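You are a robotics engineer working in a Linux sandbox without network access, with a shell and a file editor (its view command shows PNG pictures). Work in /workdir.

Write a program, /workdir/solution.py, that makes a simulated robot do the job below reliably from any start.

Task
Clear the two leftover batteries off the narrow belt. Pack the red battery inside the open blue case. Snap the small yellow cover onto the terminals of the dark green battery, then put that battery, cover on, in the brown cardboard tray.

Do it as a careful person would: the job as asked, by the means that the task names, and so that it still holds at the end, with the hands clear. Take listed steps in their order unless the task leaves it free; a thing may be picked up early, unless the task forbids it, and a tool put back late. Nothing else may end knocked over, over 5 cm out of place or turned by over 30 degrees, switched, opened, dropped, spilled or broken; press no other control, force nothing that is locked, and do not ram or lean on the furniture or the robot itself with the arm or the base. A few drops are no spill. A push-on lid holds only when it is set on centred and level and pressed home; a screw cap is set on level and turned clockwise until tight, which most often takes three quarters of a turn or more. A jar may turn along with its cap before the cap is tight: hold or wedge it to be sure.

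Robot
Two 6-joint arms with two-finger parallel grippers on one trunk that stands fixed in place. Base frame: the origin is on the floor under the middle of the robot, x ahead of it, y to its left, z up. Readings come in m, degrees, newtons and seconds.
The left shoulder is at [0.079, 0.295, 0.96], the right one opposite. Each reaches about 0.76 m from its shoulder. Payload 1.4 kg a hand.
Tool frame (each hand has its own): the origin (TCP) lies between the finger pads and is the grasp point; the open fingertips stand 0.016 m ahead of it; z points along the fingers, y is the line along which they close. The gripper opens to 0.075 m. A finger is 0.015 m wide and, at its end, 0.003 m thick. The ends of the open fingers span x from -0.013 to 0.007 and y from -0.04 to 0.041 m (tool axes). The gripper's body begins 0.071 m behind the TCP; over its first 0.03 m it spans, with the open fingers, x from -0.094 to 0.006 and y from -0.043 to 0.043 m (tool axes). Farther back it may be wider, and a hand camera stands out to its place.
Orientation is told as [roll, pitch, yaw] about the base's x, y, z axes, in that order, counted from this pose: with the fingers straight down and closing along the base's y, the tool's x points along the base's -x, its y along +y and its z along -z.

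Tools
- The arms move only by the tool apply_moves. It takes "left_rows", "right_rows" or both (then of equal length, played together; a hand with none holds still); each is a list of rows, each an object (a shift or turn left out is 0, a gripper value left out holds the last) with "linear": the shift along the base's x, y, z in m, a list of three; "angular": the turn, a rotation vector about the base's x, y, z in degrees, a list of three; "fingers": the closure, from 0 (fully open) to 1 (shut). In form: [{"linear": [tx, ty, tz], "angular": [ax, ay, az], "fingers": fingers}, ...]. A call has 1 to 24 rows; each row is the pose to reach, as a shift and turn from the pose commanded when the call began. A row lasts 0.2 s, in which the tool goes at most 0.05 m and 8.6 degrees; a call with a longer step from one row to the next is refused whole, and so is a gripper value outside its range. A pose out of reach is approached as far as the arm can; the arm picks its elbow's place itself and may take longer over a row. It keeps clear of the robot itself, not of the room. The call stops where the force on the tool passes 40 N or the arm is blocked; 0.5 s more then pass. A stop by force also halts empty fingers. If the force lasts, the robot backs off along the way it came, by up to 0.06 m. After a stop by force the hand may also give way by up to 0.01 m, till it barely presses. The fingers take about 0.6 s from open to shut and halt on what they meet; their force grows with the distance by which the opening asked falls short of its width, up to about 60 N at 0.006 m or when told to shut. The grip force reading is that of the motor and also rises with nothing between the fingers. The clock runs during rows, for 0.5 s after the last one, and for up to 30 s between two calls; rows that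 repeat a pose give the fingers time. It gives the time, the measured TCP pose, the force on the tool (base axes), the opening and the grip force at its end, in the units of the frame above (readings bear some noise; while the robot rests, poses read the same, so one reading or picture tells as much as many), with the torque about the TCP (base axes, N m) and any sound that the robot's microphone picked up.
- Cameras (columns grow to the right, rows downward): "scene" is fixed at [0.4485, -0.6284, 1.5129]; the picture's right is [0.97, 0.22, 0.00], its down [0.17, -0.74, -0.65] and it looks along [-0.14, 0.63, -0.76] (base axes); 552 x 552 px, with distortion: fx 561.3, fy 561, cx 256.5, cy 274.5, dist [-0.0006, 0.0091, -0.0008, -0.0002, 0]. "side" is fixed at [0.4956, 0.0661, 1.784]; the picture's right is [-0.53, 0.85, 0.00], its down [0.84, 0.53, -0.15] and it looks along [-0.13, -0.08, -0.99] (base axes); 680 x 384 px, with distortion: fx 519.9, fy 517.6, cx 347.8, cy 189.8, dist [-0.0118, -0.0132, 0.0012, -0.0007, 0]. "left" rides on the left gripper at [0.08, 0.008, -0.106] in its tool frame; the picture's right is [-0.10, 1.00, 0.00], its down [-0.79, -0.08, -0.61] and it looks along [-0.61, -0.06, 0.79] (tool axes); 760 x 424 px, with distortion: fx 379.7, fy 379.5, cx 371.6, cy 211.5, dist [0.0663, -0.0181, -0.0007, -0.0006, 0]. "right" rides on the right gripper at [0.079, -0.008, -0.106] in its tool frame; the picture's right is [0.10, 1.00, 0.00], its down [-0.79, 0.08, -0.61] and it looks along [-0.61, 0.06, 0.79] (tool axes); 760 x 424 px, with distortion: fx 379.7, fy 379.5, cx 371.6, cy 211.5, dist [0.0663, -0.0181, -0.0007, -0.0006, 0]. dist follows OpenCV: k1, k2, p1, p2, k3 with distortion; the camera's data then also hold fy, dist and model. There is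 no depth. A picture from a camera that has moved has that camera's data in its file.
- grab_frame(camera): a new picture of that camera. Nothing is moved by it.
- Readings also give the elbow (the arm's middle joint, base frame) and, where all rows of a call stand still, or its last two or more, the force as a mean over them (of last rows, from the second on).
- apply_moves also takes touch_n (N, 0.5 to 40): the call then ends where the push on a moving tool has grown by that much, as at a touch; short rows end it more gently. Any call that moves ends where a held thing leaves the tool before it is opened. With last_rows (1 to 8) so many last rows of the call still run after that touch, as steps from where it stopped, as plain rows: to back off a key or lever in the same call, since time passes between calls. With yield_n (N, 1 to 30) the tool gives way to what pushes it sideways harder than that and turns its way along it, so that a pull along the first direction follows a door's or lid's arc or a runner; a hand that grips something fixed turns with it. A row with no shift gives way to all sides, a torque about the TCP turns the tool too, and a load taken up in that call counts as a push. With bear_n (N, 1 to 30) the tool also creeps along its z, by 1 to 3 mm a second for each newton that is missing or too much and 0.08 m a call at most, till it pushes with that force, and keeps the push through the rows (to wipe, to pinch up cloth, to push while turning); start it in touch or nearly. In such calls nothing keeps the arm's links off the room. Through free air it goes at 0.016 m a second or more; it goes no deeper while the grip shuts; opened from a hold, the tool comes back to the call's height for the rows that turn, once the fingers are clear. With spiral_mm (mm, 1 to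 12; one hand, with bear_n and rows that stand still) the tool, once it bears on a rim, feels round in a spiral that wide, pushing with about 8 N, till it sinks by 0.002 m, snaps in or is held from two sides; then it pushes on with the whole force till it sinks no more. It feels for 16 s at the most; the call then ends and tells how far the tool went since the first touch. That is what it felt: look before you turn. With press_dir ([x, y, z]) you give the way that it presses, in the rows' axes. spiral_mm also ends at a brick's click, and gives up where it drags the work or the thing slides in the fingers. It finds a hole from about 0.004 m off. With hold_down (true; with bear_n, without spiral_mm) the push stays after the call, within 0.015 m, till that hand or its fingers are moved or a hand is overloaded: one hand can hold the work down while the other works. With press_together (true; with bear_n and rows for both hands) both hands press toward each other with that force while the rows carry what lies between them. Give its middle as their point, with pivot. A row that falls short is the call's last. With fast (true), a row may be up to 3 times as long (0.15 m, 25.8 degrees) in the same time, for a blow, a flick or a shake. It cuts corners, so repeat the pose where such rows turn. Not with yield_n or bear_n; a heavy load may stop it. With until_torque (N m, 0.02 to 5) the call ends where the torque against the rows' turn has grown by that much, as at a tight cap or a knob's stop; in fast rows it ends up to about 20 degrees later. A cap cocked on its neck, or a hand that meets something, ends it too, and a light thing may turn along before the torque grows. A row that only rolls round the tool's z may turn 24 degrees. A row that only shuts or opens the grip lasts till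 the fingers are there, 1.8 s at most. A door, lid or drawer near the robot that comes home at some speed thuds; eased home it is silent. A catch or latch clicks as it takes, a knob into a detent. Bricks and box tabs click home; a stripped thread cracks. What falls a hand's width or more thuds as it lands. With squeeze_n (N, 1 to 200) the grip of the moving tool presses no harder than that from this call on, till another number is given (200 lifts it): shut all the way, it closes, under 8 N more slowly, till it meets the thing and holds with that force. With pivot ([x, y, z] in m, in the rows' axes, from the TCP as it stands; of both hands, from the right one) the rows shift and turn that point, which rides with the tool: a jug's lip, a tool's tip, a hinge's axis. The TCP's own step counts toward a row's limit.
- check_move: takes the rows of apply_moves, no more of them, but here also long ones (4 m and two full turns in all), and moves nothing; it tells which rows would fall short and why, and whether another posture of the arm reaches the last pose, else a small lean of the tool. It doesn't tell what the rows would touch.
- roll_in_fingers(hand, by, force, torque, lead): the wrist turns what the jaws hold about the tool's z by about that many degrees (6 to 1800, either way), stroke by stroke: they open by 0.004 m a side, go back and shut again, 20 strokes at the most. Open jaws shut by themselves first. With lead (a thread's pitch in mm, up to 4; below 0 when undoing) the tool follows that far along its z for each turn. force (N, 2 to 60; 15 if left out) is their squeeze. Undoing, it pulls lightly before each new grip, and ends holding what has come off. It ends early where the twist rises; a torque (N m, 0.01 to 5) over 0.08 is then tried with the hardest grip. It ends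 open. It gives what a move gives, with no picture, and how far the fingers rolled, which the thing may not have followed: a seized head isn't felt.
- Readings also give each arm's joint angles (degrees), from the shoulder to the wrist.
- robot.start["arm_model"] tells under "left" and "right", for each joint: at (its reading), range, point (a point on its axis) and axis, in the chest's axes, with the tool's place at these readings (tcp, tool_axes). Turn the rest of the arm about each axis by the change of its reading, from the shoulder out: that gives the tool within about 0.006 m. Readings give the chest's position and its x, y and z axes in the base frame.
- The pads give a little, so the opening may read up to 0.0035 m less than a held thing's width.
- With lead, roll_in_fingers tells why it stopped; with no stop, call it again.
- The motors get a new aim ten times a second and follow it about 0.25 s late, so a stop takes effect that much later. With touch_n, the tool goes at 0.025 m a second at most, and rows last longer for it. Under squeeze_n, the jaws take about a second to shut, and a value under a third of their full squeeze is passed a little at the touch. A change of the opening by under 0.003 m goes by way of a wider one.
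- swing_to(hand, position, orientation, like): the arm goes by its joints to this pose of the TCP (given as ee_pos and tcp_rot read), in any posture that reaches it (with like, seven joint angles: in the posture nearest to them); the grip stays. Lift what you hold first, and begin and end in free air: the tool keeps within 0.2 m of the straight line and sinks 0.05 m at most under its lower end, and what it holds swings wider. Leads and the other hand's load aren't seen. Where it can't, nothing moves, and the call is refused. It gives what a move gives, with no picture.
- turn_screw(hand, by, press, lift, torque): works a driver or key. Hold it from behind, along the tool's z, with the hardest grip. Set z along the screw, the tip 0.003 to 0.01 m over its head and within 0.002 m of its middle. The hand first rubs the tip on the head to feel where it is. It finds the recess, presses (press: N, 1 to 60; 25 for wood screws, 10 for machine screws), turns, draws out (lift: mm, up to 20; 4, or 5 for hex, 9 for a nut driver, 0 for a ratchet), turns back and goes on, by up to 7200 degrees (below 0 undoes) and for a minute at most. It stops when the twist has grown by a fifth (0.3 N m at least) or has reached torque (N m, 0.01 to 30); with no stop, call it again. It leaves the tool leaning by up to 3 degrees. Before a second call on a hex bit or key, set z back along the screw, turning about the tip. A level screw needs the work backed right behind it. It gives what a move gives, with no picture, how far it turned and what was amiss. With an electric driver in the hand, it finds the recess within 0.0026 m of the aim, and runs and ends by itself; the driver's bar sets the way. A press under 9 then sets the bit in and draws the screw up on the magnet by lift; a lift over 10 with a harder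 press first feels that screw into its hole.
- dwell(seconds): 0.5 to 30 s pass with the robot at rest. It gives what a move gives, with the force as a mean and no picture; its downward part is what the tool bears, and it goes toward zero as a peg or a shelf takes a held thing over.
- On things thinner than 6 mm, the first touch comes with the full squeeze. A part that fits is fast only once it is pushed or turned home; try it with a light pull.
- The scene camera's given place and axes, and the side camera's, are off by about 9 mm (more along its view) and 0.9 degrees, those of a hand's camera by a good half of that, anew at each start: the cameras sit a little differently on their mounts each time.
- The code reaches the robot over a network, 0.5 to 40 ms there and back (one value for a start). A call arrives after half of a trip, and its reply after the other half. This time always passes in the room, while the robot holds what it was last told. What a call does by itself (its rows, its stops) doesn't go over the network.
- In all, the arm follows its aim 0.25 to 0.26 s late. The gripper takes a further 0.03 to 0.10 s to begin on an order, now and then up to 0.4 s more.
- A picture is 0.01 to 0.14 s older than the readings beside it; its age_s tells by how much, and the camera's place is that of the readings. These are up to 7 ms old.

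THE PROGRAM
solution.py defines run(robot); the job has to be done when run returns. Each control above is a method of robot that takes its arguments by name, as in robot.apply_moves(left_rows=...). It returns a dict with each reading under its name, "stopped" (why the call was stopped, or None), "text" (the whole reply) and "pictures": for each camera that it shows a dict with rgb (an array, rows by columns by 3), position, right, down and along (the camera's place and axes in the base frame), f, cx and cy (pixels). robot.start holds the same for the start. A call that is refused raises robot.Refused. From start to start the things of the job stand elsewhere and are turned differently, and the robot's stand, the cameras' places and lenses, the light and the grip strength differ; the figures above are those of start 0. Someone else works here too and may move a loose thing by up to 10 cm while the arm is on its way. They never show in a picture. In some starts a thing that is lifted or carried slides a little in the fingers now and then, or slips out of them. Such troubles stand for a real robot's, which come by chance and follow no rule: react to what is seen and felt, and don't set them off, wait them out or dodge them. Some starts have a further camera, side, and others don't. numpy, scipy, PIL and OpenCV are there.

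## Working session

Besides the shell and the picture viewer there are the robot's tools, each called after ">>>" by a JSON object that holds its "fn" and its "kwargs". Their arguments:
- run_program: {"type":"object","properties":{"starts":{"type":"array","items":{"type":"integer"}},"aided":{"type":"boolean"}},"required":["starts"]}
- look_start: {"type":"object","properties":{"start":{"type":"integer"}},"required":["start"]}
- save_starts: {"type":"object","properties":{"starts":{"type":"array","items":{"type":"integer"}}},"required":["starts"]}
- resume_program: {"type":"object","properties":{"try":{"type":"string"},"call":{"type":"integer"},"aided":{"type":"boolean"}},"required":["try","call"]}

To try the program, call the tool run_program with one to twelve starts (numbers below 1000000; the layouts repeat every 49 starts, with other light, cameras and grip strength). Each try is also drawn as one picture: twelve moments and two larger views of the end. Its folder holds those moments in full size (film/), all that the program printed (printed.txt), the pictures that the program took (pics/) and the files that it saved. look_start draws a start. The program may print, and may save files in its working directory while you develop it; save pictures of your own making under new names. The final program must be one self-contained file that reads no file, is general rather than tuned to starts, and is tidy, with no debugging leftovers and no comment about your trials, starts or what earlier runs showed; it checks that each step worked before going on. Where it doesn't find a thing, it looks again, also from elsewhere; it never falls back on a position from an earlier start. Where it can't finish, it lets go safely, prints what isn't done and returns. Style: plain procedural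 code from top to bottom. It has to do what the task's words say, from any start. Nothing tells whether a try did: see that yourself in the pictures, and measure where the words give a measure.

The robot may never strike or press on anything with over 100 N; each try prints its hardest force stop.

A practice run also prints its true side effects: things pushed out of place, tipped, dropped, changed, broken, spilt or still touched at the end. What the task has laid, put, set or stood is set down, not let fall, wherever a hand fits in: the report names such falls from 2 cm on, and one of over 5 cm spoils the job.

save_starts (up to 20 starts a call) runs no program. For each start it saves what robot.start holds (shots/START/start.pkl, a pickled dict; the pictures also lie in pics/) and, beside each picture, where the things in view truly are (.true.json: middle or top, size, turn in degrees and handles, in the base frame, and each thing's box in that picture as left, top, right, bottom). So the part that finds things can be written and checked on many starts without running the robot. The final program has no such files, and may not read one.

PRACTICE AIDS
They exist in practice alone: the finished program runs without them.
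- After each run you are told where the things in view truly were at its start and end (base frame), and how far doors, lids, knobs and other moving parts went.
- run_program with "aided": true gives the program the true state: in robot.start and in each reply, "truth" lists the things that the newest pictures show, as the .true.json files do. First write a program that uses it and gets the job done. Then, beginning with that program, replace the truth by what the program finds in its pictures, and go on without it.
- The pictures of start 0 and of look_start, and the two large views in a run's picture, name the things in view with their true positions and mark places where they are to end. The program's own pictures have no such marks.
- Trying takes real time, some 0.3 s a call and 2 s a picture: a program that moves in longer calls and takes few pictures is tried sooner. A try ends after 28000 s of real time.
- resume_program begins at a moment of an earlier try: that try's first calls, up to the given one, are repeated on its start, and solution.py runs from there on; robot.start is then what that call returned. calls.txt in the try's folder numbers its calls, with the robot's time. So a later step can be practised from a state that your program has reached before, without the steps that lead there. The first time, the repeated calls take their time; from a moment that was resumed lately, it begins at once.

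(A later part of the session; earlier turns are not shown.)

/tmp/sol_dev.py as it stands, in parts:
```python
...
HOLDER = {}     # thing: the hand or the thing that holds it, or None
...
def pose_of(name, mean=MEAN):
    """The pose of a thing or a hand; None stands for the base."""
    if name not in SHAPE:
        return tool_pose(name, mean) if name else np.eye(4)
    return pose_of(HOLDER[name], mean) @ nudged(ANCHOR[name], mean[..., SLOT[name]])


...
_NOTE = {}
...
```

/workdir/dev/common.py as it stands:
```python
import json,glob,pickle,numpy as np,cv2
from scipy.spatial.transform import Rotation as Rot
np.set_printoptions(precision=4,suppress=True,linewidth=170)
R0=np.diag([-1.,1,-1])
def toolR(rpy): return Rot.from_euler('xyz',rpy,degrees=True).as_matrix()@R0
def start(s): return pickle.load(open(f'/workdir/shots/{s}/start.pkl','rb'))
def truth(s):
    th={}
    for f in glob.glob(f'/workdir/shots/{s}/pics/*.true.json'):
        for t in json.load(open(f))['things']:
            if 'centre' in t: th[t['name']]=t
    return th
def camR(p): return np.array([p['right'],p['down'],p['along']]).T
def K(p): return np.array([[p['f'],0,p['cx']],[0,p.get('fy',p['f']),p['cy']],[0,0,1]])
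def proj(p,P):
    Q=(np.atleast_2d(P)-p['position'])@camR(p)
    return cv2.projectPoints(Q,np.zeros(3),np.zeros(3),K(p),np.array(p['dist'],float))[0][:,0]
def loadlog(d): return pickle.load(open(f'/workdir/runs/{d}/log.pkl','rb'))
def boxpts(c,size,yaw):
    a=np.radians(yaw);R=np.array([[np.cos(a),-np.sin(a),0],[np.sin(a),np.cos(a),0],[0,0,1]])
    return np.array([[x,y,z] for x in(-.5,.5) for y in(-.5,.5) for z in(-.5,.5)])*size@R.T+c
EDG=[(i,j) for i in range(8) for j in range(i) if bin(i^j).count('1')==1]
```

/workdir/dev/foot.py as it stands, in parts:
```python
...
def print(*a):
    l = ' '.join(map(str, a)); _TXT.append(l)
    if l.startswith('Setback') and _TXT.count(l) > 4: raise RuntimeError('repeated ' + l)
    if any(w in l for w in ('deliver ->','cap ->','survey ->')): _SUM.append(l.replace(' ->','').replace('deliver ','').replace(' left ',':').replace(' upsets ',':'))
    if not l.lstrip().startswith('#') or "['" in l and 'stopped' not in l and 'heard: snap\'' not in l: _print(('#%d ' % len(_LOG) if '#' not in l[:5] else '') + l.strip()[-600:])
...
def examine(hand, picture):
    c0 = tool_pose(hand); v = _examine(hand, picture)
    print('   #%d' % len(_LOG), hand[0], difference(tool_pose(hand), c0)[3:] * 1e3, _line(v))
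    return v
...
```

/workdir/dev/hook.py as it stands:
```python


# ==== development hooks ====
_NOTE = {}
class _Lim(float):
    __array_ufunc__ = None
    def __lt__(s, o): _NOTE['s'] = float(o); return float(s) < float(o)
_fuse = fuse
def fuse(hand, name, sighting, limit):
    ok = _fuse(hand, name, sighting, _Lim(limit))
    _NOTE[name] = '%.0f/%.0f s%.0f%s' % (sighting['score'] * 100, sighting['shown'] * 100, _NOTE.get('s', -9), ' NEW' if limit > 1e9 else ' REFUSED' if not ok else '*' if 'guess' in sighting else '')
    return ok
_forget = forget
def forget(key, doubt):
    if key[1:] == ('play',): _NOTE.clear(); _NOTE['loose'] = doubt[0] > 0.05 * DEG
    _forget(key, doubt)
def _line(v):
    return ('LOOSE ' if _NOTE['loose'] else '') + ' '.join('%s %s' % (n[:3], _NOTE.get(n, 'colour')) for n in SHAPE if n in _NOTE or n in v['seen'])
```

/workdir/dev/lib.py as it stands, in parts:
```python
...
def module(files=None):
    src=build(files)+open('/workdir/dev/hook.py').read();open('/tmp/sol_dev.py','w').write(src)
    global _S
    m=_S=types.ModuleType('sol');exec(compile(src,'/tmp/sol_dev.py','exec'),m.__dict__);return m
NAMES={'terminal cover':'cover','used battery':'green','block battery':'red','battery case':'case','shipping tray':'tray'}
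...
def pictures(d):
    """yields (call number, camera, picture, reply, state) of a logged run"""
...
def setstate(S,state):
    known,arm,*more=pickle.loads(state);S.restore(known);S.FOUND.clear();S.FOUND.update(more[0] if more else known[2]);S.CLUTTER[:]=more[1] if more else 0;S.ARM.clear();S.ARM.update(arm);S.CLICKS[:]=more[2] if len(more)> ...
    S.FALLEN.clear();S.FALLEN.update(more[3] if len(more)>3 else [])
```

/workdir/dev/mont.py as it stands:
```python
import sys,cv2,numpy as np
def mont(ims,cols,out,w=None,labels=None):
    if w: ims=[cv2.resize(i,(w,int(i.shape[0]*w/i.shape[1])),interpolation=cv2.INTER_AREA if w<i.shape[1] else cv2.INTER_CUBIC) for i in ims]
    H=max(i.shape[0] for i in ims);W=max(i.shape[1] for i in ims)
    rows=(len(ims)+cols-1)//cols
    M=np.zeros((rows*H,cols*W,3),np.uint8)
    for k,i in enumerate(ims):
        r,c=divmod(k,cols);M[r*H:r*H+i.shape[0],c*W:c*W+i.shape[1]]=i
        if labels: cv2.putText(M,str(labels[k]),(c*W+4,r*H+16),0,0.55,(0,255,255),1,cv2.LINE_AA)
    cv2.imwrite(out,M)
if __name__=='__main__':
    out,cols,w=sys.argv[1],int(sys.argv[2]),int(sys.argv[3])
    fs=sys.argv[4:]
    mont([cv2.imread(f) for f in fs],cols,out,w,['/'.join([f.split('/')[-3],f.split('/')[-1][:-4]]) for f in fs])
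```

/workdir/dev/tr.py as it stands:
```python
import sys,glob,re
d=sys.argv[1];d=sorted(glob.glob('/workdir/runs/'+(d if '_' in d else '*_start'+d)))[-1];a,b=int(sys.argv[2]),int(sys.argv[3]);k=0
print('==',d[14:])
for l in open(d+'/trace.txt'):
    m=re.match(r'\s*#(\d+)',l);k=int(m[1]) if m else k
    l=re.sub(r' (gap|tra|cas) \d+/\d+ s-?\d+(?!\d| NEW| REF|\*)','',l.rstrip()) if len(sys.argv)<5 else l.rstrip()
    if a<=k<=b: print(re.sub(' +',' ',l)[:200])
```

>>> {"fn": "run_program", "kwargs": {"starts": [1,2,6,8], "aided": true}}

```text
start 1: the program ran to its end; ended at 246 s after 180 calls; force stops 0; side effects: none; picture: runs/023_start1/film.png
truly, at the start (base frame, m): block battery middle [0.459, 0.109, 0.744], turned -84.0 degrees; blue battery case top [0.479, 0.252, 0.738], turned -80.0 degrees; used battery middle [0.463, 0.026, 0.759], turned -53.0 degrees; shipping tray top [0.512, -0.223, 0.74], turned 0.0 degrees; terminal cover middle [0.47, -0.1, 0.741], turned -90.0 degrees; battery case middle [0.479, 0.252, 0.748], turned -80.0 degrees; shipping tray middle [0.512, -0.223, 0.771], turned 0.0 degrees
truly, at the end (base frame, m): block battery middle [0.459, 0.109, 0.744], turned -84.0 degrees; blue battery case top [0.479, 0.252, 0.738], turned -80.0 degrees; used battery middle [0.509, -0.22, 0.748], turned 0.0 degrees; shipping tray top [0.512, -0.223, 0.74], turned 0.0 degrees; battery case middle [0.479, 0.252, 0.748], turned -80.0 degrees; shipping tray middle [0.512, -0.223, 0.771], turned 0.0 degrees; terminal cover middle [0.509, -0.192, 0.748], turned 0.0 degrees
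truly, parts that move: infeed start button slides from 0 (shut) to 3 (open) mm: -0 at the start, -0 to -0 on the way, -0 at the end; infeed mode selector turns from -35 (shut) to 35 (open) degrees: -35 at the start, -35 to -35 on the way, -35 at the end; infeed emergency stop slides from 0 (shut) to 6 (open) mm: 0 at the start, 0 to 0 on the way, 0 at the end; infeed main switch turns from 0 (shut) to 90 (open) degrees: 90 at the start, 90 to 90 on the way, 90 at the end
#25 DROP green
#27 Setback: the green battery has slipped out
#57 DROP cover
#58 ['heard: thud']
#59 Setback: the cover has slipped out
#137 DROP green+cover
#139 Setback: the green battery has slipped out
#10 survey:0 #118 cap:1 #179 green:0 | calls 180 pics 36 cpu 31

start 2: the program ran to its end; ended at 828 s after 730 calls; force stops 0; side effects: used battery/cap is still touched; picture: runs/023_start2/film.png
truly, at the start (base frame, m): block battery middle [0.463, 0.248, 0.744], turned 139.0 degrees; blue battery case top [0.486, 0.353, 0.739], turned -169.0 degrees; used battery middle [0.556, 0.117, 0.759], turned -164.0 degrees; shipping tray top [0.505, -0.204, 0.74], turned 111.0 degrees; battery case middle [0.486, 0.353, 0.748], turned -169.0 degrees; terminal cover middle [0.47, -0.05, 0.741], turned -90.0 degrees; shipping tray middle [0.505, -0.204, 0.771], turned 111.0 degrees
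truly, at the end (base frame, m): block battery middle [0.463, 0.248, 0.744], turned 139.0 degrees; blue battery case top [0.486, 0.353, 0.739], turned -169.0 degrees; used battery middle [0.576, 0.131, 0.759], turned -160.0 degrees; shipping tray top [0.505, -0.204, 0.74], turned 111.0 degrees; terminal cover middle [0.577, 0.13, 0.789], turned 20.0 degrees; battery case middle [0.486, 0.353, 0.748], turned -169.0 degrees; tape measure middle [0.852, 0.15, 0.768], turned -90.0 degrees; shipping tray middle [0.505, -0.204, 0.771], turned 111.0 degrees
truly, parts that move: infeed mode selector turns from -35 (shut) to 35 (open) degrees: -35 at the start, -35 to -35 on the way, -35 at the end; infeed start button slides from 0 (shut) to 3 (open) mm: -0 at the start, -0 to -0 on the way, -0 at the end; infeed emergency stop slides from 0 (shut) to 6 (open) mm: 0 at the start, 0 to 0 on the way, 0 at the end; infeed main switch turns from 0 (shut) to 90 (open) degrees: 90 at the start, 90 to 90 on the way, 90 at the end
#27 DROP green
#29 Setback: the green battery has slipped out
#133 DROP cover
#135 Setback: the cover has slipped out
#237 Setback: the cover does not snap on
#363 Setback: the cover does not snap on
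#494 Setback: the cover does not snap on
#613 Setback: the cover does not snap on
#730 print:1442 < run:1401 < run:1484 RuntimeError('repeated Setback: the cover does not snap on')
#10 survey:0 #108 cap:2 #398 survey:0 | calls 730 pics 124 cpu 82

start 6: the program ran to its end; ended at 389 s after 263 calls; force stops 0; side effects: none; picture: runs/023_start6/film.png
truly, at the start (base frame, m): block battery middle [0.544, 0.048, 0.744], turned -88.0 degrees; blue battery case top [0.552, 0.323, 0.738], turned 116.0 degrees; used battery middle [0.524, 0.107, 0.759], turned 172.0 degrees; shipping tray top [0.501, -0.309, 0.74], turned 114.0 degrees; terminal cover middle [0.47, -0.1, 0.741], turned -90.0 degrees; shipping tray middle [0.501, -0.309, 0.771], turned 114.0 degrees; battery case middle [0.552, 0.323, 0.748], turned 116.0 degrees; tape measure middle [0.624, 0.1, 0.768], turned -90.0 degrees
truly, at the end (base frame, m): block battery middle [0.544, 0.048, 0.744], turned -88.0 degrees; blue battery case top [0.552, 0.323, 0.738], turned 116.0 degrees; used battery middle [0.444, -0.035, 0.759], turned -1.0 degrees; shipping tray top [0.501, -0.309, 0.74], turned 114.0 degrees; terminal cover middle [0.553, -0.067, 0.741], turned -113.0 degrees; shipping tray middle [0.501, -0.309, 0.771], turned 114.0 degrees; tape measure middle [0.624, 0.1, 0.768], turned -90.0 degrees; battery case middle [0.552, 0.323, 0.748], turned 116.0 degrees
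truly, parts that move: infeed mode selector turns from -35 (shut) to 35 (open) degrees: -35 at the start, -35 to -35 on the way, -35 at the end; infeed start button slides from 0 (shut) to 3 (open) mm: -0 at the start, -0 to -0 on the way, -0 at the end; infeed emergency stop slides from 0 (shut) to 6 (open) mm: 0 at the start, 0 to 0 on the way, 0 at the end; infeed main switch turns from 0 (shut) to 90 (open) degrees: 90 at the start, 90 to 90 on the way, 90 at the end
#25 DROP green
#28 Setback: stopped in row 3 (left hand): the held thing left the tool; the commanded pose is now the measured one
#136 DROP cover
#137 ['heard: thud']
#138 Setback: the cover has slipped out
#219 Setback: no hand gets at the cover
#222 Setback: no hand gets at the cover
#225 Setback: no hand gets at the cover
#256 Setback: the fingers have missed the cover
#262 Setback: no hand gets at the cover
#263 print:1442 < run:1401 < run:1484 RuntimeError('repeated Setback: no hand gets at the cover')
#10 survey:0 #113 cap:2 #180 cap:2 #216 cap:2 #236 survey:0 | calls 263 pics 58 cpu 71

start 8: the program ran to its end; ended at 286 s after 225 calls; force stops 0; side effects: none; picture: runs/023_start8/film.png
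truly, at the start (base frame, m): block battery middle [0.61, 0.025, 0.744], turned -177.0 degrees; blue battery case top [0.562, 0.266, 0.738], turned -139.0 degrees; used battery middle [0.578, 0.098, 0.759], turned -29.0 degrees; shipping tray top [0.58, -0.396, 0.739], turned -96.0 degrees; terminal cover middle [0.52, -0.1, 0.741], turned -90.0 degrees; battery case middle [0.562, 0.266, 0.748], turned -139.0 degrees; shipping tray middle [0.58, -0.396, 0.77], turned -96.0 degrees
truly, at the end (base frame, m): block battery middle [0.61, 0.025, 0.744], turned -177.0 degrees; blue battery case top [0.562, 0.266, 0.738], turned -139.0 degrees; used battery middle [0.582, -0.393, 0.748], turned 83.0 degrees; shipping tray top [0.58, -0.396, 0.739], turned -96.0 degrees; shipping tray middle [0.58, -0.396, 0.77], turned -96.0 degrees; battery case middle [0.562, 0.266, 0.748], turned -139.0 degrees; terminal cover middle [0.609, -0.397, 0.748], turned -97.0 degrees
truly, parts that move: infeed emergency stop slides from 0 (shut) to 6 (open) mm: 0 at the start, 0 to 0 on the way, 0 at the end; infeed start button slides from 0 (shut) to 3 (open) mm: -0 at the start, -0 to -0 on the way, -0 at the end; infeed mode selector turns from -35 (shut) to 35 (open) degrees: -35 at the start, -35 to -35 on the way, -35 at the end
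#28 DROP green
#30 Setback: the green battery has slipped out
#94 DROP cover
#96 Setback: the cover has slipped out
#167 DROP green+cover
#169 Setback: the green battery has slipped out
#10 survey:0 #69 cap:2 #151 cap:1 #221 green:1 | calls 225 pics 44 cpu 38
```

```bash
cd /workdir/dev; export OMP_NUM_THREADS=1; cat > tt.py <<'E'
# truth vs belief over a run: tt.py RUN name [a b]
from lib import *
S=module();name=sys.argv[2];TN={v:k for k,v in NAMES.items()}[name];last=None
P=list(pictures(sys.argv[1]))
for (k,c,p,rep,state),nx in zip(P,P[1:]):
    t=[t for t in rep['truth'] if t['name']==TN]
    if len(sys.argv)>3 and not int(sys.argv[3])<=k<=int(sys.argv[4]): continue
    setstate(S,state);v=S.examine(c,p())
    if t and name in S.ANCHOR:
        T=S.pose_of(name);l='%s yaw %s tilt %s'%(t[0]['centre'],t[0]['yaw'],t[0]['tilt'])
        print(k,c[0],l if l!=last else '=','| believed',(T[:3,3]*1e3).round(),T[:3,2].round(2),'up',T[2,:3].round(1),S._NOTE.get(name,'colour' if name in v['seen'] else '-'),S.HOLDER[name] or '');last=l
E
python3 tt.py 023_start2 green 28 135; python3 tt.py 023_start6 cover 136 263; python3 tr.py 023_start6 138 263 | grep "best_\|Setb\|grasp\|touch"
```

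```text
35 l [0.595, 0.106, 0.748] yaw 158.0 tilt 90 | believed [588.  97. 748.] [ 1.    0.07 -0.01] up [-1.  0. -0.] 67/100 s0 NEW 
37 l = | believed [588.  97. 748.] [ 1.    0.08 -0.  ] up [-1. -0. -0.] 94/100 s4 
42 l = | believed [588.  97. 748.] [1.   0.08 0.  ] up [-1. -0.  0.] 87/100 s2 
47 l = | believed [588.  97. 748.] [1.   0.08 0.01] up [-1. -0.  0.] 84/100 s2 
51 l [0.591, 0.106, 0.767] yaw -23.0 tilt 91 | believed [587.  97. 766.] [ 1.    0.08 -0.03] up [-1.  0. -0.] 98/55 s1 left
53 l [0.493, 0.131, 0.771] yaw -8.0 tilt 90 | believed [485. 121. 771.] [-0.44 -0.9  -0.01] up [-1. -0. -0.] 63/55 s0 left
58 l [0.496, 0.131, 0.762] yaw 102.0 tilt 90 | believed [488. 120. 761.] [-0.44 -0.9  -0.  ] up [-1.  0. -0.] 65/55 s0 left
70 l [0.496, 0.131, 0.748] yaw -116.0 tilt 90 | believed [491. 120. 748.] [-0.46 -0.89 -0.  ] up [-1.  0. -0.] 95/100 s2 
73 l = | believed [497. 120. 743.] [ 0.46  0.89 -0.  ] up [ 0.  1. -0.] 55/100 s1 NEW 
75 l = | believed [490. 125. 748.] [ 0.44  0.9  -0.  ] up [-1. -0. -0.] 74/100 s5 NEW 
79 l = | believed [491. 124. 748.] [ 0.44  0.9  -0.  ] up [-1. -0. -0.] 90/100 s1 
85 l = | believed [491. 124. 748.] [ 0.44  0.9  -0.  ] up [-1. -0. -0.] 71/100 s1 
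89 l [0.494, 0.13, 0.767] yaw -9.0 tilt 90 | believed [489. 124. 766.] [ 0.44  0.9  -0.01] up [-1.  0. -0.] 94/50 s1 left
91 l [0.567, 0.131, 0.773] yaw -163.0 tilt 174 | believed [560. 120. 779.] [-0.03 -0.1   0.99] up [0.1 0.1 1. ] 87/51 s5 left
96 l [0.572, 0.131, 0.767] yaw -164.0 tilt 176 | believed [565. 120. 773.] [-0.02 -0.06  1.  ] up [0.  0.1 1. ] 89/51 s0 left
105 l [0.571, 0.132, 0.759] yaw -163.0 tilt 180 | believed [565. 122. 760.] [ 0.02 -0.08  1.  ] up [-0.   0.1  1. ] 46/65 s2 
108 l = | believed [568. 121. 759.] [0.01 0.01 1.  ] up [-0. -0.  1.] 73/100 s1 NEW 
110 l = | believed [568. 120. 759.] [0.01 0.   1.  ] up [-0. -0.  1.] - 
114 l = | believed [568. 120. 759.] [0.01 0.   1.  ] up [-0. -0.  1.] - 
117 l = | believed [568. 120. 759.] [0.01 0.   1.  ] up [-0. -0.  1.] - 
132 l = | believed [568. 120. 759.] [0.01 0.   1.  ] up [-0. -0.  1.] - 
142 r [0.52, 0.0, 0.741] yaw -60.0 tilt 0 | believed [531.   3. 742.] [ 0.88  0.48 -0.  ] up [ 0.  1. -0.] 80/100 s0 NEW 
145 l = | believed [532.   5. 741.] [-0.    0.01  1.  ] up [ 0. -0.  1.] 90/100 s4 NEW 
150 l = | believed [531.   5. 741.] [-0.    0.01  1.  ] up [0. 0. 1.] 89/100 s4 
155 l = | believed [531.   5. 741.] [-0.01  0.01  1.  ] up [ 0. -0.  1.] 46/100 s3 
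159 l [0.521, 0.0, 0.763] yaw -61.0 tilt 1 | believed [533.   4. 764.] [-0.   -0.01  1.  ] up [-0.  0.  1.] 61/54 s10 left
161 l [0.543, -0.061, 0.762] yaw -107.0 tilt 47 | believed [554. -58. 763.] [-0.7   0.19  0.69] up [-0.   0.7  0.7] 77/53 s3 left
164 l [0.543, -0.063, 0.757] yaw -108.0 tilt 48 | believed [554. -60. 757.] [-0.71  0.2   0.68] up [-0.   0.7  0.7] 79/53 s2 left
177 l [0.552, -0.067, 0.741] yaw -113.0 tilt 0 | believed [563. -63. 741.] [0. 0. 1.] up [0. 0. 1.] 89/100 s3 NEW 
180 r = | believed [563. -64. 741.] [-0. -0.  1.] up [-0. -0.  1.] 79/100 s0 NEW 
183 l = | believed [563. -64. 741.] [0. 0. 1.] up [ 0. -0.  1.] 75/94 s2 
188 l = | believed [563. -64. 741.] [0. 0. 1.] up [ 0. -0.  1.] - 
193 l = | believed [563. -64. 741.] [0. 0. 1.] up [ 0. -0.  1.] - 
197 l = | believed [563. -64. 741.] [0. 0. 1.] up [0. 0. 1.] 78/100 s1 
199 l = | believed [563. -64. 741.] [0. 0. 1.] up [0. 0. 1.] - 
203 l = | believed [563. -64. 741.] [0. 0. 1.] up [0. 0. 1.] - 
216 l = | believed [563. -64. 741.] [0. 0. 1.] up [0. 0. 1.] 88/57 s0 
219 r = | believed [564. -64. 741.] [-0. -0.  1.] up [-0.  0.  1.] 94/100 s3 
228 r = | believed [560. -70. 741.] [0. 0. 1.] up [ 0. -0.  1.] 79/100 s0 NEW 
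230 r = | believed [558. -66. 741.] [ 0. -0.  1.] up [-0. -0.  1.] 79/100 s0 
234 l = | believed [560. -67. 741.] [-0.  0.  1.] up [0. 0. 1.] 78/100 s1 
236 l = | believed [563. -68. 741.] [-0.  0.  1.] up [0. 0. 1.] - 
239 r = | believed [565. -66. 741.] [-0. -0.  1.] up [-0.  0.  1.] 93/100 s2 
242 r = | believed [564. -67. 741.] [-0.   -0.01  1.  ] up [-0.  0.  1.] 94/100 s2 
243 r = | believed [564. -67. 741.] [-0.   -0.01  1.  ] up [-0. -0.  1.] 93/100 s1 
#142 best_grip -> cover 3.8 left w12 (0.529 0.006 0.752 h-61 t25)
#142 best_grip -> cover 3.8 left w12 (0.529 0.006 0.752 h-61 t25)
#145 best_grip -> cover 3.8 left w14 (0.530 0.008 0.753 h-60 t25)
#157 grasp -> opening 12.8
#159 best_goal -> (0.549 -0.053 0.751 h-106 t17)
#161 best_goal -> (0.549 -0.053 0.752 h-105 t18)
#173 touch_down -> [ 0.3 -0.6 1.5] tilt 1.6 lag 1.7 Fz 4.0
#180 best_grip -> green 8.4 left w17 (0.502 0.151 0.772 h-36 t20)
#180 best_grip -> green 8.4 left w17 (0.502 0.151 0.772 h-36 t20)
#183 best_grip -> green 7.7 left w17 (0.502 0.151 0.772 h-36 t20)
#195 grasp -> opening 16.3
#197 best_goal -> (0.450 -0.030 0.770 h-0 t20)
#199 best_goal -> (0.450 -0.030 0.771 h-0 t19)
#212 touch_down -> [ 2.4 -1.8 -2.3] tilt 0.4 lag 1.6 Fz 3.1
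#216 best_grip -> cover 5.5 right w3 (0.563 -0.065 0.757 h67 t20)
#219 best_grip -> cover inf left w3 (0.562 -0.067 0.755 h-113 t-30)
Setback: no hand gets at the cover
#222 best_grip -> cover inf left w3 (0.562 -0.067 0.755 h-113 t-30)
Setback: no hand gets at the cover
#225 best_grip -> cover inf left w3 (0.562 -0.067 0.755 h-113 t-30)
Setback: no hand gets at the cover
#236 best_grip -> cover 5.7 right w3 (0.562 -0.069 0.757 h67 t20)
#239 best_grip -> cover 6.1 right w3 (0.564 -0.068 0.757 h67 t20)
#254 touch_down -> [-5.3 -1.6 6.4] tilt 1.8 lag 3.0 Fz 4.1
Setback: the fingers have missed the cover
#262 best_grip -> cover inf left w3 (0.564 -0.069 0.756 h-113 t-30)
Setback: no hand gets at the cover
#263 best_grip -> cover inf left w3 (0.564 -0.069 0.756 h-113 t-30)
Setback: no hand gets at the cover
print:1442 < run:1401 < run:1484 RuntimeError('repeated Setback: no hand gets at the cover')
```

```bash
cd /workdir; ls; wc -l src/*.py; cat src/a_geom.py src/b_belief.py
```

```text
dev
pics
runs
shots
solution.py
src
src_backup1
src_backup2
src_backup3
src_backup4
start0
summ.py
  181 src/a_geom.py
  182 src/b_belief.py
  401 src/c_vision.py
  222 src/d_plan.py
  133 src/e_move.py
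  296 src/f_job.py
 1415 total
"""Pack the red battery in its case, cap the green battery and stand it in the tray.

The hand cameras find each thing by colour and fit its outline. One Kalman filter turns these
fits into the things' poses and the arms' own errors. Poses are 4 x 4 matrices in the base frame,
in metres and radians.
"""
import re

import cv2
import numpy as np
from numpy.linalg import inv, norm
from scipy.ndimage import distance_transform_edt, gaussian_filter1d, map_coordinates
from scipy.spatial.transform import Rotation

MM = 0.001
DEG = np.pi / 180
X, Y, Z = np.eye(3)
HANDS = ("left", "right")


# ---------------------------------------------------------------- geometry

def shift(vector):
    vector = np.asarray(vector, float)
    pose = np.tile(np.eye(4), vector.shape[:-1] + (1, 1))
    pose[..., :3, 3] = vector
    return pose


def turn(axis, angle=1.0):
    vector = np.asarray(axis, float) * np.asarray(angle, float)[..., None]
    pose = np.tile(np.eye(4), vector.shape[:-1] + (1, 1))
    pose[..., :3, :3] = Rotation.from_rotvec(vector.reshape(-1, 3)).as_matrix().reshape(vector.shape + (3,))
    return pose


def carried(pose, points):
    """Points given in the frame of a pose, told in the frame that the pose stands in."""
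    return points @ np.swapaxes(pose[..., :3, :3], -1, -2) + pose[..., None, :3, 3]


def nudged(pose, step):
    """A pose turned about its own origin by step[:3] and shifted by step[3:]."""
    origin = pose[..., :3, 3]
    return shift(origin + step[..., 3:]) @ turn(step[..., :3]) @ shift(-origin) @ pose


def difference(pose, start):
    """The step that nudges start into pose."""
    spin = pose[..., :3, :3] @ np.swapaxes(start[..., :3, :3], -1, -2)
    spin = Rotation.from_matrix(spin.reshape(-1, 3, 3)).as_rotvec().reshape(spin.shape[:-1])
    return np.concatenate([spin, pose[..., :3, 3] - start[..., :3, 3]], -1)


def raised(pose, height):
    return shift(Z * height) @ pose


def prism(length, width, low, high, radius=0.0):
    """The corners of an upright box with rounded sides, from measures in mm."""
    corners = []
    for quarter, (sx, sy) in enumerate([(1, 1), (-1, 1), (-1, -1), (1, -1)]):
        for angle in (quarter + np.linspace(0, 1, 4 if radius else 1)) * np.pi / 2:
            x = sx * (length / 2 - radius) + radius * np.cos(angle)
            y = sy * (width / 2 - radius) + radius * np.sin(angle)
            corners += [(x, y, low), (x, y, high)]
    return np.array(corners) * MM


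def grid(*axes):
    return np.stack(np.meshgrid(*axes, indexing="ij"), -1).reshape(-1, len(axes))


# ---------------------------------------------------------------- the workplace

BELT_Z = 0.735
BELT_NAP = 1.6 * MM             # the belt's surface hides this much of what stands on it
ROOM_CORNER, ROOM_CELLS, CELL = np.array([0.3, -0.63, BELT_Z]), (170, 400), 3 * MM
CLUTTER_HEIGHT = 70 * MM        # assumed for anything on the belts that is no part of the job

# Convex parts about each thing's middle. "gap" is the dark slit behind the narrow belt.
SHAPE = {
    "tray": [prism(200.3, 159.9, -35, 35.4)],
    "case": [prism(128, 65.6, -13, 13, 4.4)],
    "gap": [prism(8.2, 760, 0, 0)],
    "green": [prism(25.45, 16.5, -24, 21.4, 1), prism(22, 9, 21.4, 24.4, 4)],
    "cover": [prism(26.3, 13.75, -6, -1), prism(15, 2.7, -1, 5.9)],
    "red": [prism(25.5, 17.5, -23, 23, 1.2)],
}
# Half the inner length and width of each container, and the thickness of its floor.
INSIDE = {"case": (np.array([60, 29]) * MM, 3 * MM), "tray": (np.array([94, 74]) * MM, 4.5 * MM)}
WORDS = {"tray": "tray", "case": "case", "gap": "belt's edge", "green": "green battery", "cover": "cover",
         "red": "red battery"}
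HOME = {"red": "case", "green": "tray"}
SEAT = shift(27.4 * MM * Z)     # the cover's place on the green battery
UPRIGHT, FLAT, ON_EDGE, TIPPED = np.eye(4), turn(X, 90 * DEG), turn(Y, 90 * DEG), turn(X, 129 * DEG)
# The ways in which each thing can lie, the usual one first.
RESTS = {
    "tray": [UPRIGHT], "case": [UPRIGHT], "gap": [UPRIGHT], "cover": [UPRIGHT, TIPPED, TIPPED.T, FLAT, FLAT.T],
    "green": [UPRIGHT, FLAT, ON_EDGE], "red": [FLAT, ON_EDGE, UPRIGHT],
}
SAFE_LEAN = {"cover": 47 * DEG, "green": 5 * DEG, "red": 30 * DEG}  # from which a thing settles on its usual side
# The mix of red, green and blue that falls off at a thing's rim, how far outside the true rim
# that shows (pixels), and how true to its shape the thing is.
RIM = {
    "fingers": ((-0.33, -0.34, -0.33), 0.0, 0.05 * MM),
    "tray": ((0.5, 0, -1), 0.1, 0.6 * MM),
    "case": ((-1, 0, 0.35), 0.25, 0.3 * MM),
    "gap": ((-0.33, -0.34, -0.33), 0.13, 0.4 * MM),
    "cover": ((0.18, 0.18, -1), -0.08, 0.06 * MM),
    "green": ((-1, 0.3, 0), 0.12, 0.1 * MM),
    "red": ((0, -0.5, -0.5), 0.0, 0.7 * MM),
}
# The same for the cover against anything darker than the belt, and for the red battery against the case.
DARK_RIM = dict(RIM, cover=((0, 1, -1), 0.0, 0.1 * MM), red=((0.9, 0, -1), 0.0, 1.0 * MM))


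def resting(name, poses, floor):
    """The same poses, lifted or lowered till the thing stands on the floor."""
    lowest = carried(poses, np.vstack(SHAPE[name]))[..., 2].min(-1)
    return shift(Z * (floor - lowest)[..., None]) @ poses


# ---------------------------------------------------------------- the arms

SHOULDER = {"left": np.array([0.06, 0.3, 0.96]), "right": np.array([0.06, -0.3, 0.96])}
UPPER_ARM, FOREARM, WRIST_DROP = 0.264, np.array([0.245, 0, 0.06]), 0.074
LINKS = [(0 * Z, Z), (0.02 * X, Y), (UPPER_ARM * Z, Y), (FOREARM, Y), (-WRIST_DROP * Z, X), (0 * Z, Z)]
FINGERS_DOWN = turn(Y, np.pi)
WRIST_TO_TOOL = FINGERS_DOWN @ shift([0.044, 0, 0.1663])
STIFFNESS = np.array([80, 80, 80, 10, 10, 10])  # of the joints, in N m a radian
FRICTION_LAG = np.array([0.2, 0.85, 0.45, 0.25, 0.35, 0.3]) * DEG    # how far a joint trails its command
DROOP = np.array([0, 0.25, 0, 0, 0, 0]) * DEG
CAMERA = np.array([80, 0, -106]) * MM
FULL_OPENING = 75 * MM
# A finger's outline as its camera sees it: x, y beyond the pad, z in the tool frame.
FINGER = np.array([[6.88, 24.71, -53.47], [6.62, 7.51, -11.61], [6.55, 2.65, 16.26], [5.82, 0.01, 15.37],
                   [-4.36, 0.03, 15.38], [-17.1, 0.05, 1.27], [-52.64, 2.49, -37.72]]) * MM


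def frames(hand, joints):
    """The poses of the six joints and, last, of the tool."""
    poses = [shift(SHOULDER[hand])]
    for index, (offset, axis) in enumerate(LINKS):
        poses.append(poses[-1] @ shift(offset) @ turn(axis, joints[..., index]))
    return poses[1:] + [poses[-1] @ WRIST_TO_TOOL]


def joints_for(hand, tool):
    """The joint angles, elbow up, for tool poses. Beyond reach the arm comes out stretched."""
    wrist = tool @ inv(WRIST_TO_TOOL)
    x, y, z = np.moveaxis(wrist[..., :3, 3] - SHOULDER[hand], -1, 0)
    swivel = np.arctan2(y, x)
    axes = turn(Z, -swivel) @ wrist
    pitch = np.arctan2(axes[..., 0, 2], axes[..., 2, 2])
    lean = -np.arcsin(np.clip(axes[..., 1, 2], -1, 1))
    roll = np.arctan2(axes[..., 1, 0], axes[..., 1, 1])
    out = np.hypot(x, y) - LINKS[1][0][0] + WRIST_DROP * np.sin(pitch)
    up = z + WRIST_DROP * np.cos(pitch)
    fore = norm(FOREARM)
    bend = np.arccos(np.clip((out**2 + up**2 - UPPER_ARM**2 - fore**2) / (2 * UPPER_ARM * fore), -1, 1))
    shoulder = np.arctan2(out, up) - np.arctan2(fore * np.sin(bend), UPPER_ARM + fore * np.cos(bend))
    elbow = bend - np.arctan2(FOREARM[0], FOREARM[2])
    return np.stack([swivel, shoulder, elbow, pitch - shoulder - elbow, lean, roll], -1)


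def torques(poses, point, force):
    """The torque about each joint of a force that acts at a point."""
    return np.array([pose[:3, :3] @ axis @ np.cross(point - pose[:3, 3], force)
                     for pose, (_, axis) in zip(poses, LINKS)])


def own_weight(poses):
    """Roughly the torques with which the arm's own weight bends its joints."""
    total = np.zeros(6)
    for link, mass in [(1, 1.5), (2, 1.0), (3, 0.7), (5, 0.7)]:
        middle = (poses[link][:3, 3] + poses[link + 1][:3, 3]) / 2
        total[:link + 1] += torques(poses, middle, -9.8 * mass * Z)[:link + 1]
    return total


# ---------------------------------------------------------------- what is known

# Each unknown is six numbers: errors of the joints, or a step away from a pose in ANCHOR.
ARM_DOUBT = {
    "offset": np.full(6, 2.2 * DEG),
    "backlash": np.array([0.05, 0.03, 0.03, 0.03, 0.05, 0.05]) * DEG,
    "sag": np.array([0, 0.15, 0.3, 1.0, 1.0, 0]) * DEG,
    "play": np.array([0.04, 0.04, 0.04, 0.08, 0.08, 0.1]) * DEG,
    "stand": np.r_[0.2 * DEG, 0.2 * DEG, 0, 3 * MM, 3 * MM, 6 * MM],
    "mount": np.r_[np.full(3, 0.35 * DEG), np.full(3, 3.5 * MM)],
}
BACKLASH = np.array([0.14, 0.03, 0.03, 0.03, 0.03, 0.03]) * DEG
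# How far a thing may shift in the fingers between two looks.
SLIDE = {name: np.r_[np.array([0.2, twist, 0.2]) * DEG, np.array([out / 2, 0.1, out]) * MM]
         for name, twist, out in [("cover", 0.3, 0.2), ("green", 1.5, 1.8), ("red", 1.5, 1.5)]}
UNKNOWNS = [(hand, part) for hand in HANDS for part in ARM_DOUBT] + list(SHAPE)
SLOT = {key: slice(6 * index, 6 * index + 6) for index, key in enumerate(UNKNOWNS)}

MEAN = np.zeros(6 * len(SLOT))
COVARIANCE = np.zeros((len(MEAN), len(MEAN)))
ANCHOR = {}     # thing: its pose in the frame of its holder
HOLDER = {}     # thing: the hand or the thing that holds it, or None
FOUND = set()   # the things whose place is not in doubt
FALLEN = set()  # the things that have slipped out and have not been set down since
ARM = {}        # hand: its latest readings and commands
CLICKS = []     # each "snap" of the cover going on, and each "pop" of its coming off
UPSETS = []     # what has gone against expectation since the last survey
CLUTTER = np.zeros(ROOM_CELLS)  # above zero where the belt has looked covered by something unknown


def forget(key, doubt):
    slot = SLOT[key]
    MEAN[slot] = COVARIANCE[slot, :] = COVARIANCE[:, slot] = 0
    loosen(key, doubt)


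def loosen(key, doubt):
    COVARIANCE[SLOT[key], SLOT[key]] += np.diag(np.square(doubt))


def snapshot():
    return MEAN.copy(), COVARIANCE.copy(), dict(ANCHOR), dict(HOLDER)


def restore(known):
    MEAN[:], COVARIANCE[:] = known[:2]
    for table, content in zip((ANCHOR, HOLDER), known[2:]):
        table.clear()
        table.update(content)


def spread(tilt, yaw, across, height):
    """Standard deviations of a pose, from degrees and mm."""
    return np.array([tilt * DEG, tilt * DEG, yaw * DEG, across * MM, across * MM, height * MM])


def believe(name, pose, doubt, holder=None):
    """Start afresh on a thing, which stands at this pose or is held there."""
    HOLDER[name] = holder
    ANCHOR[name] = inv(pose_of(holder)) @ pose
    forget(name, doubt)


def read_pose(reply, hand):
    spin = Rotation.from_euler("xyz", reply[hand + "_tcp_rot"], degrees=True).as_rotvec()
    return shift(reply[hand + "_ee_pos"]) @ turn(spin) @ FINGERS_DOWN


def take_readings(reply):
    CLICKS.extend(re.findall("snap|pop", str(reply.get("heard"))))
    for hand, arm in ARM.items():
        joints = joints_for(hand, read_pose(reply, hand))
        moved = joints - arm["joints"]
        arm["slack"] = np.clip(arm["slack"] + moved / (0.15 * DEG), -1, 1)
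        arm["weight"] = own_weight(frames(hand, joints))
        arm["joints"], arm["opening"] = joints, reply[hand + "_opening"]
        loosen((hand, "offset"), ARM_DOUBT["play"] * np.sqrt(norm(moved)))


def begin(start):
    for table in (ANCHOR, HOLDER, FOUND, FALLEN, ARM, CLICKS, UPSETS):
        table.clear()
    CLUTTER[:] = 0
    for hand in HANDS:
        tool, picture = read_pose(start, hand), start["pictures"][hand]
        camera = shift(picture["position"])
        camera[:3, :3] = np.transpose([picture["right"], picture["down"], picture["along"]])
        camera = nudged(tool, difference(camera, tool))
        ARM[hand] = {"aim": joints_for(hand, tool), "joints": joints_for(hand, tool), "slack": np.zeros(6),
                     "mount": inv(tool) @ camera, "tints": [], "stopped": False}
        for part, doubt in ARM_DOUBT.items():
            forget((hand, part), doubt)
        MEAN[SLOT[hand, "backlash"]] = BACKLASH
    take_readings(start)


def joint_errors(hand, mean=MEAN):
    offset, backlash, sag, play = (mean[..., SLOT[hand, part]] for part in ("offset", "backlash", "sag", "play"))
    return offset + play + sag * ARM[hand]["weight"] - backlash * ARM[hand]["slack"]


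def stand_error(hand, mean=MEAN):
    return nudged(shift(SHOULDER[hand]), mean[..., SLOT[hand, "stand"]]) @ shift(-SHOULDER[hand])


def tool_pose(hand, mean=MEAN):
    """Where the tool truly is, as against where its motors read it."""
    return stand_error(hand, mean) @ frames(hand, ARM[hand]["joints"] + joint_errors(hand, mean))[-1]


def camera_pose(hand, mean=MEAN):
    return tool_pose(hand, mean) @ nudged(ARM[hand]["mount"], mean[..., SLOT[hand, "mount"]])


def pose_of(name, mean=MEAN):
    """The pose of a thing or a hand; None stands for the base."""
    if name not in SHAPE:
        return tool_pose(name, mean) if name else np.eye(4)
    return pose_of(HOLDER[name], mean) @ nudged(ANCHOR[name], mean[..., SLOT[name]])


def load(holder):
    """All that a hand or a thing carries."""
    return [item for name in HOLDER if HOLDER[name] == holder for item in [name] + load(name)]


def corners_of(name):
    """The corners of a thing and of all that it carries."""
    return np.vstack([carried(pose_of(item), part) for item in [name] + load(name) for part in SHAPE[item]])


def levelled(name, upward=None, lean=0.0):
    """A thing's turn once it has tipped onto the nearest side, or till an axis of it leans this much from upward."""
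    pose = pose_of(name)
    if upward is None:
        upward = max([side * rest[2, :3] for rest in RESTS[name] for side in (1, -1)], key=pose[2, :3].dot)
    upward = pose[:3, :3] @ upward
    axis = np.cross(upward, Z)
    return turn(axis / (norm(axis) + 1e-12), np.arctan2(norm(axis), upward[2]) - lean) @ shift(-pose[:3, 3]) @ pose


def toppled(name):
    """Whether a thing lies on another side than its usual one."""
    return abs(pose_of(name)[2, :3] @ RESTS[name][0][2, :3]) < np.cos(20 * DEG)


def snapped():
    return CLICKS[-1:] == ["snap"]


def capped():
    return snapped() and HOLDER.get("cover") == "green"


def expected(hand, name, mean=MEAN):
    """A thing's pose in a hand's camera, and how it changes with each unknown."""
    means = mean + np.vstack([0 * mean, 1e-6 * np.eye(len(mean))])
    poses = inv(camera_pose(hand, means)) @ pose_of(hand if name == "fingers" else name, means)
    return poses[0], difference(poses[1:], poses[0]).T / 1e-6


def fuse(hand, name, sighting, limit):
    """Take a sighting into the filter, unless it is more surprising than the limit."""
    change = np.zeros_like(MEAN)
    weight, slope = sighting["weight"], sighting["slope"]
    for _ in range(3):
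        pose, effect = expected(hand, name, MEAN + change)
        cross = COVARIANCE @ effect.T
        damping = inv(np.eye(6) + weight @ effect @ cross)
        miss = difference(pose, sighting["pose"]) - effect @ change
        pull = damping @ (weight @ miss + slope)
        change = -cross @ pull
    miss = miss + effect @ change
    surprise = pull @ effect @ cross @ pull + miss @ weight @ miss + 2 * slope @ miss
    if surprise > limit:
        return False
    MEAN[:] += change
    narrowed = COVARIANCE - cross @ damping @ weight @ cross.T
    COVARIANCE[:] = (narrowed + narrowed.T) / 2
    return True
```

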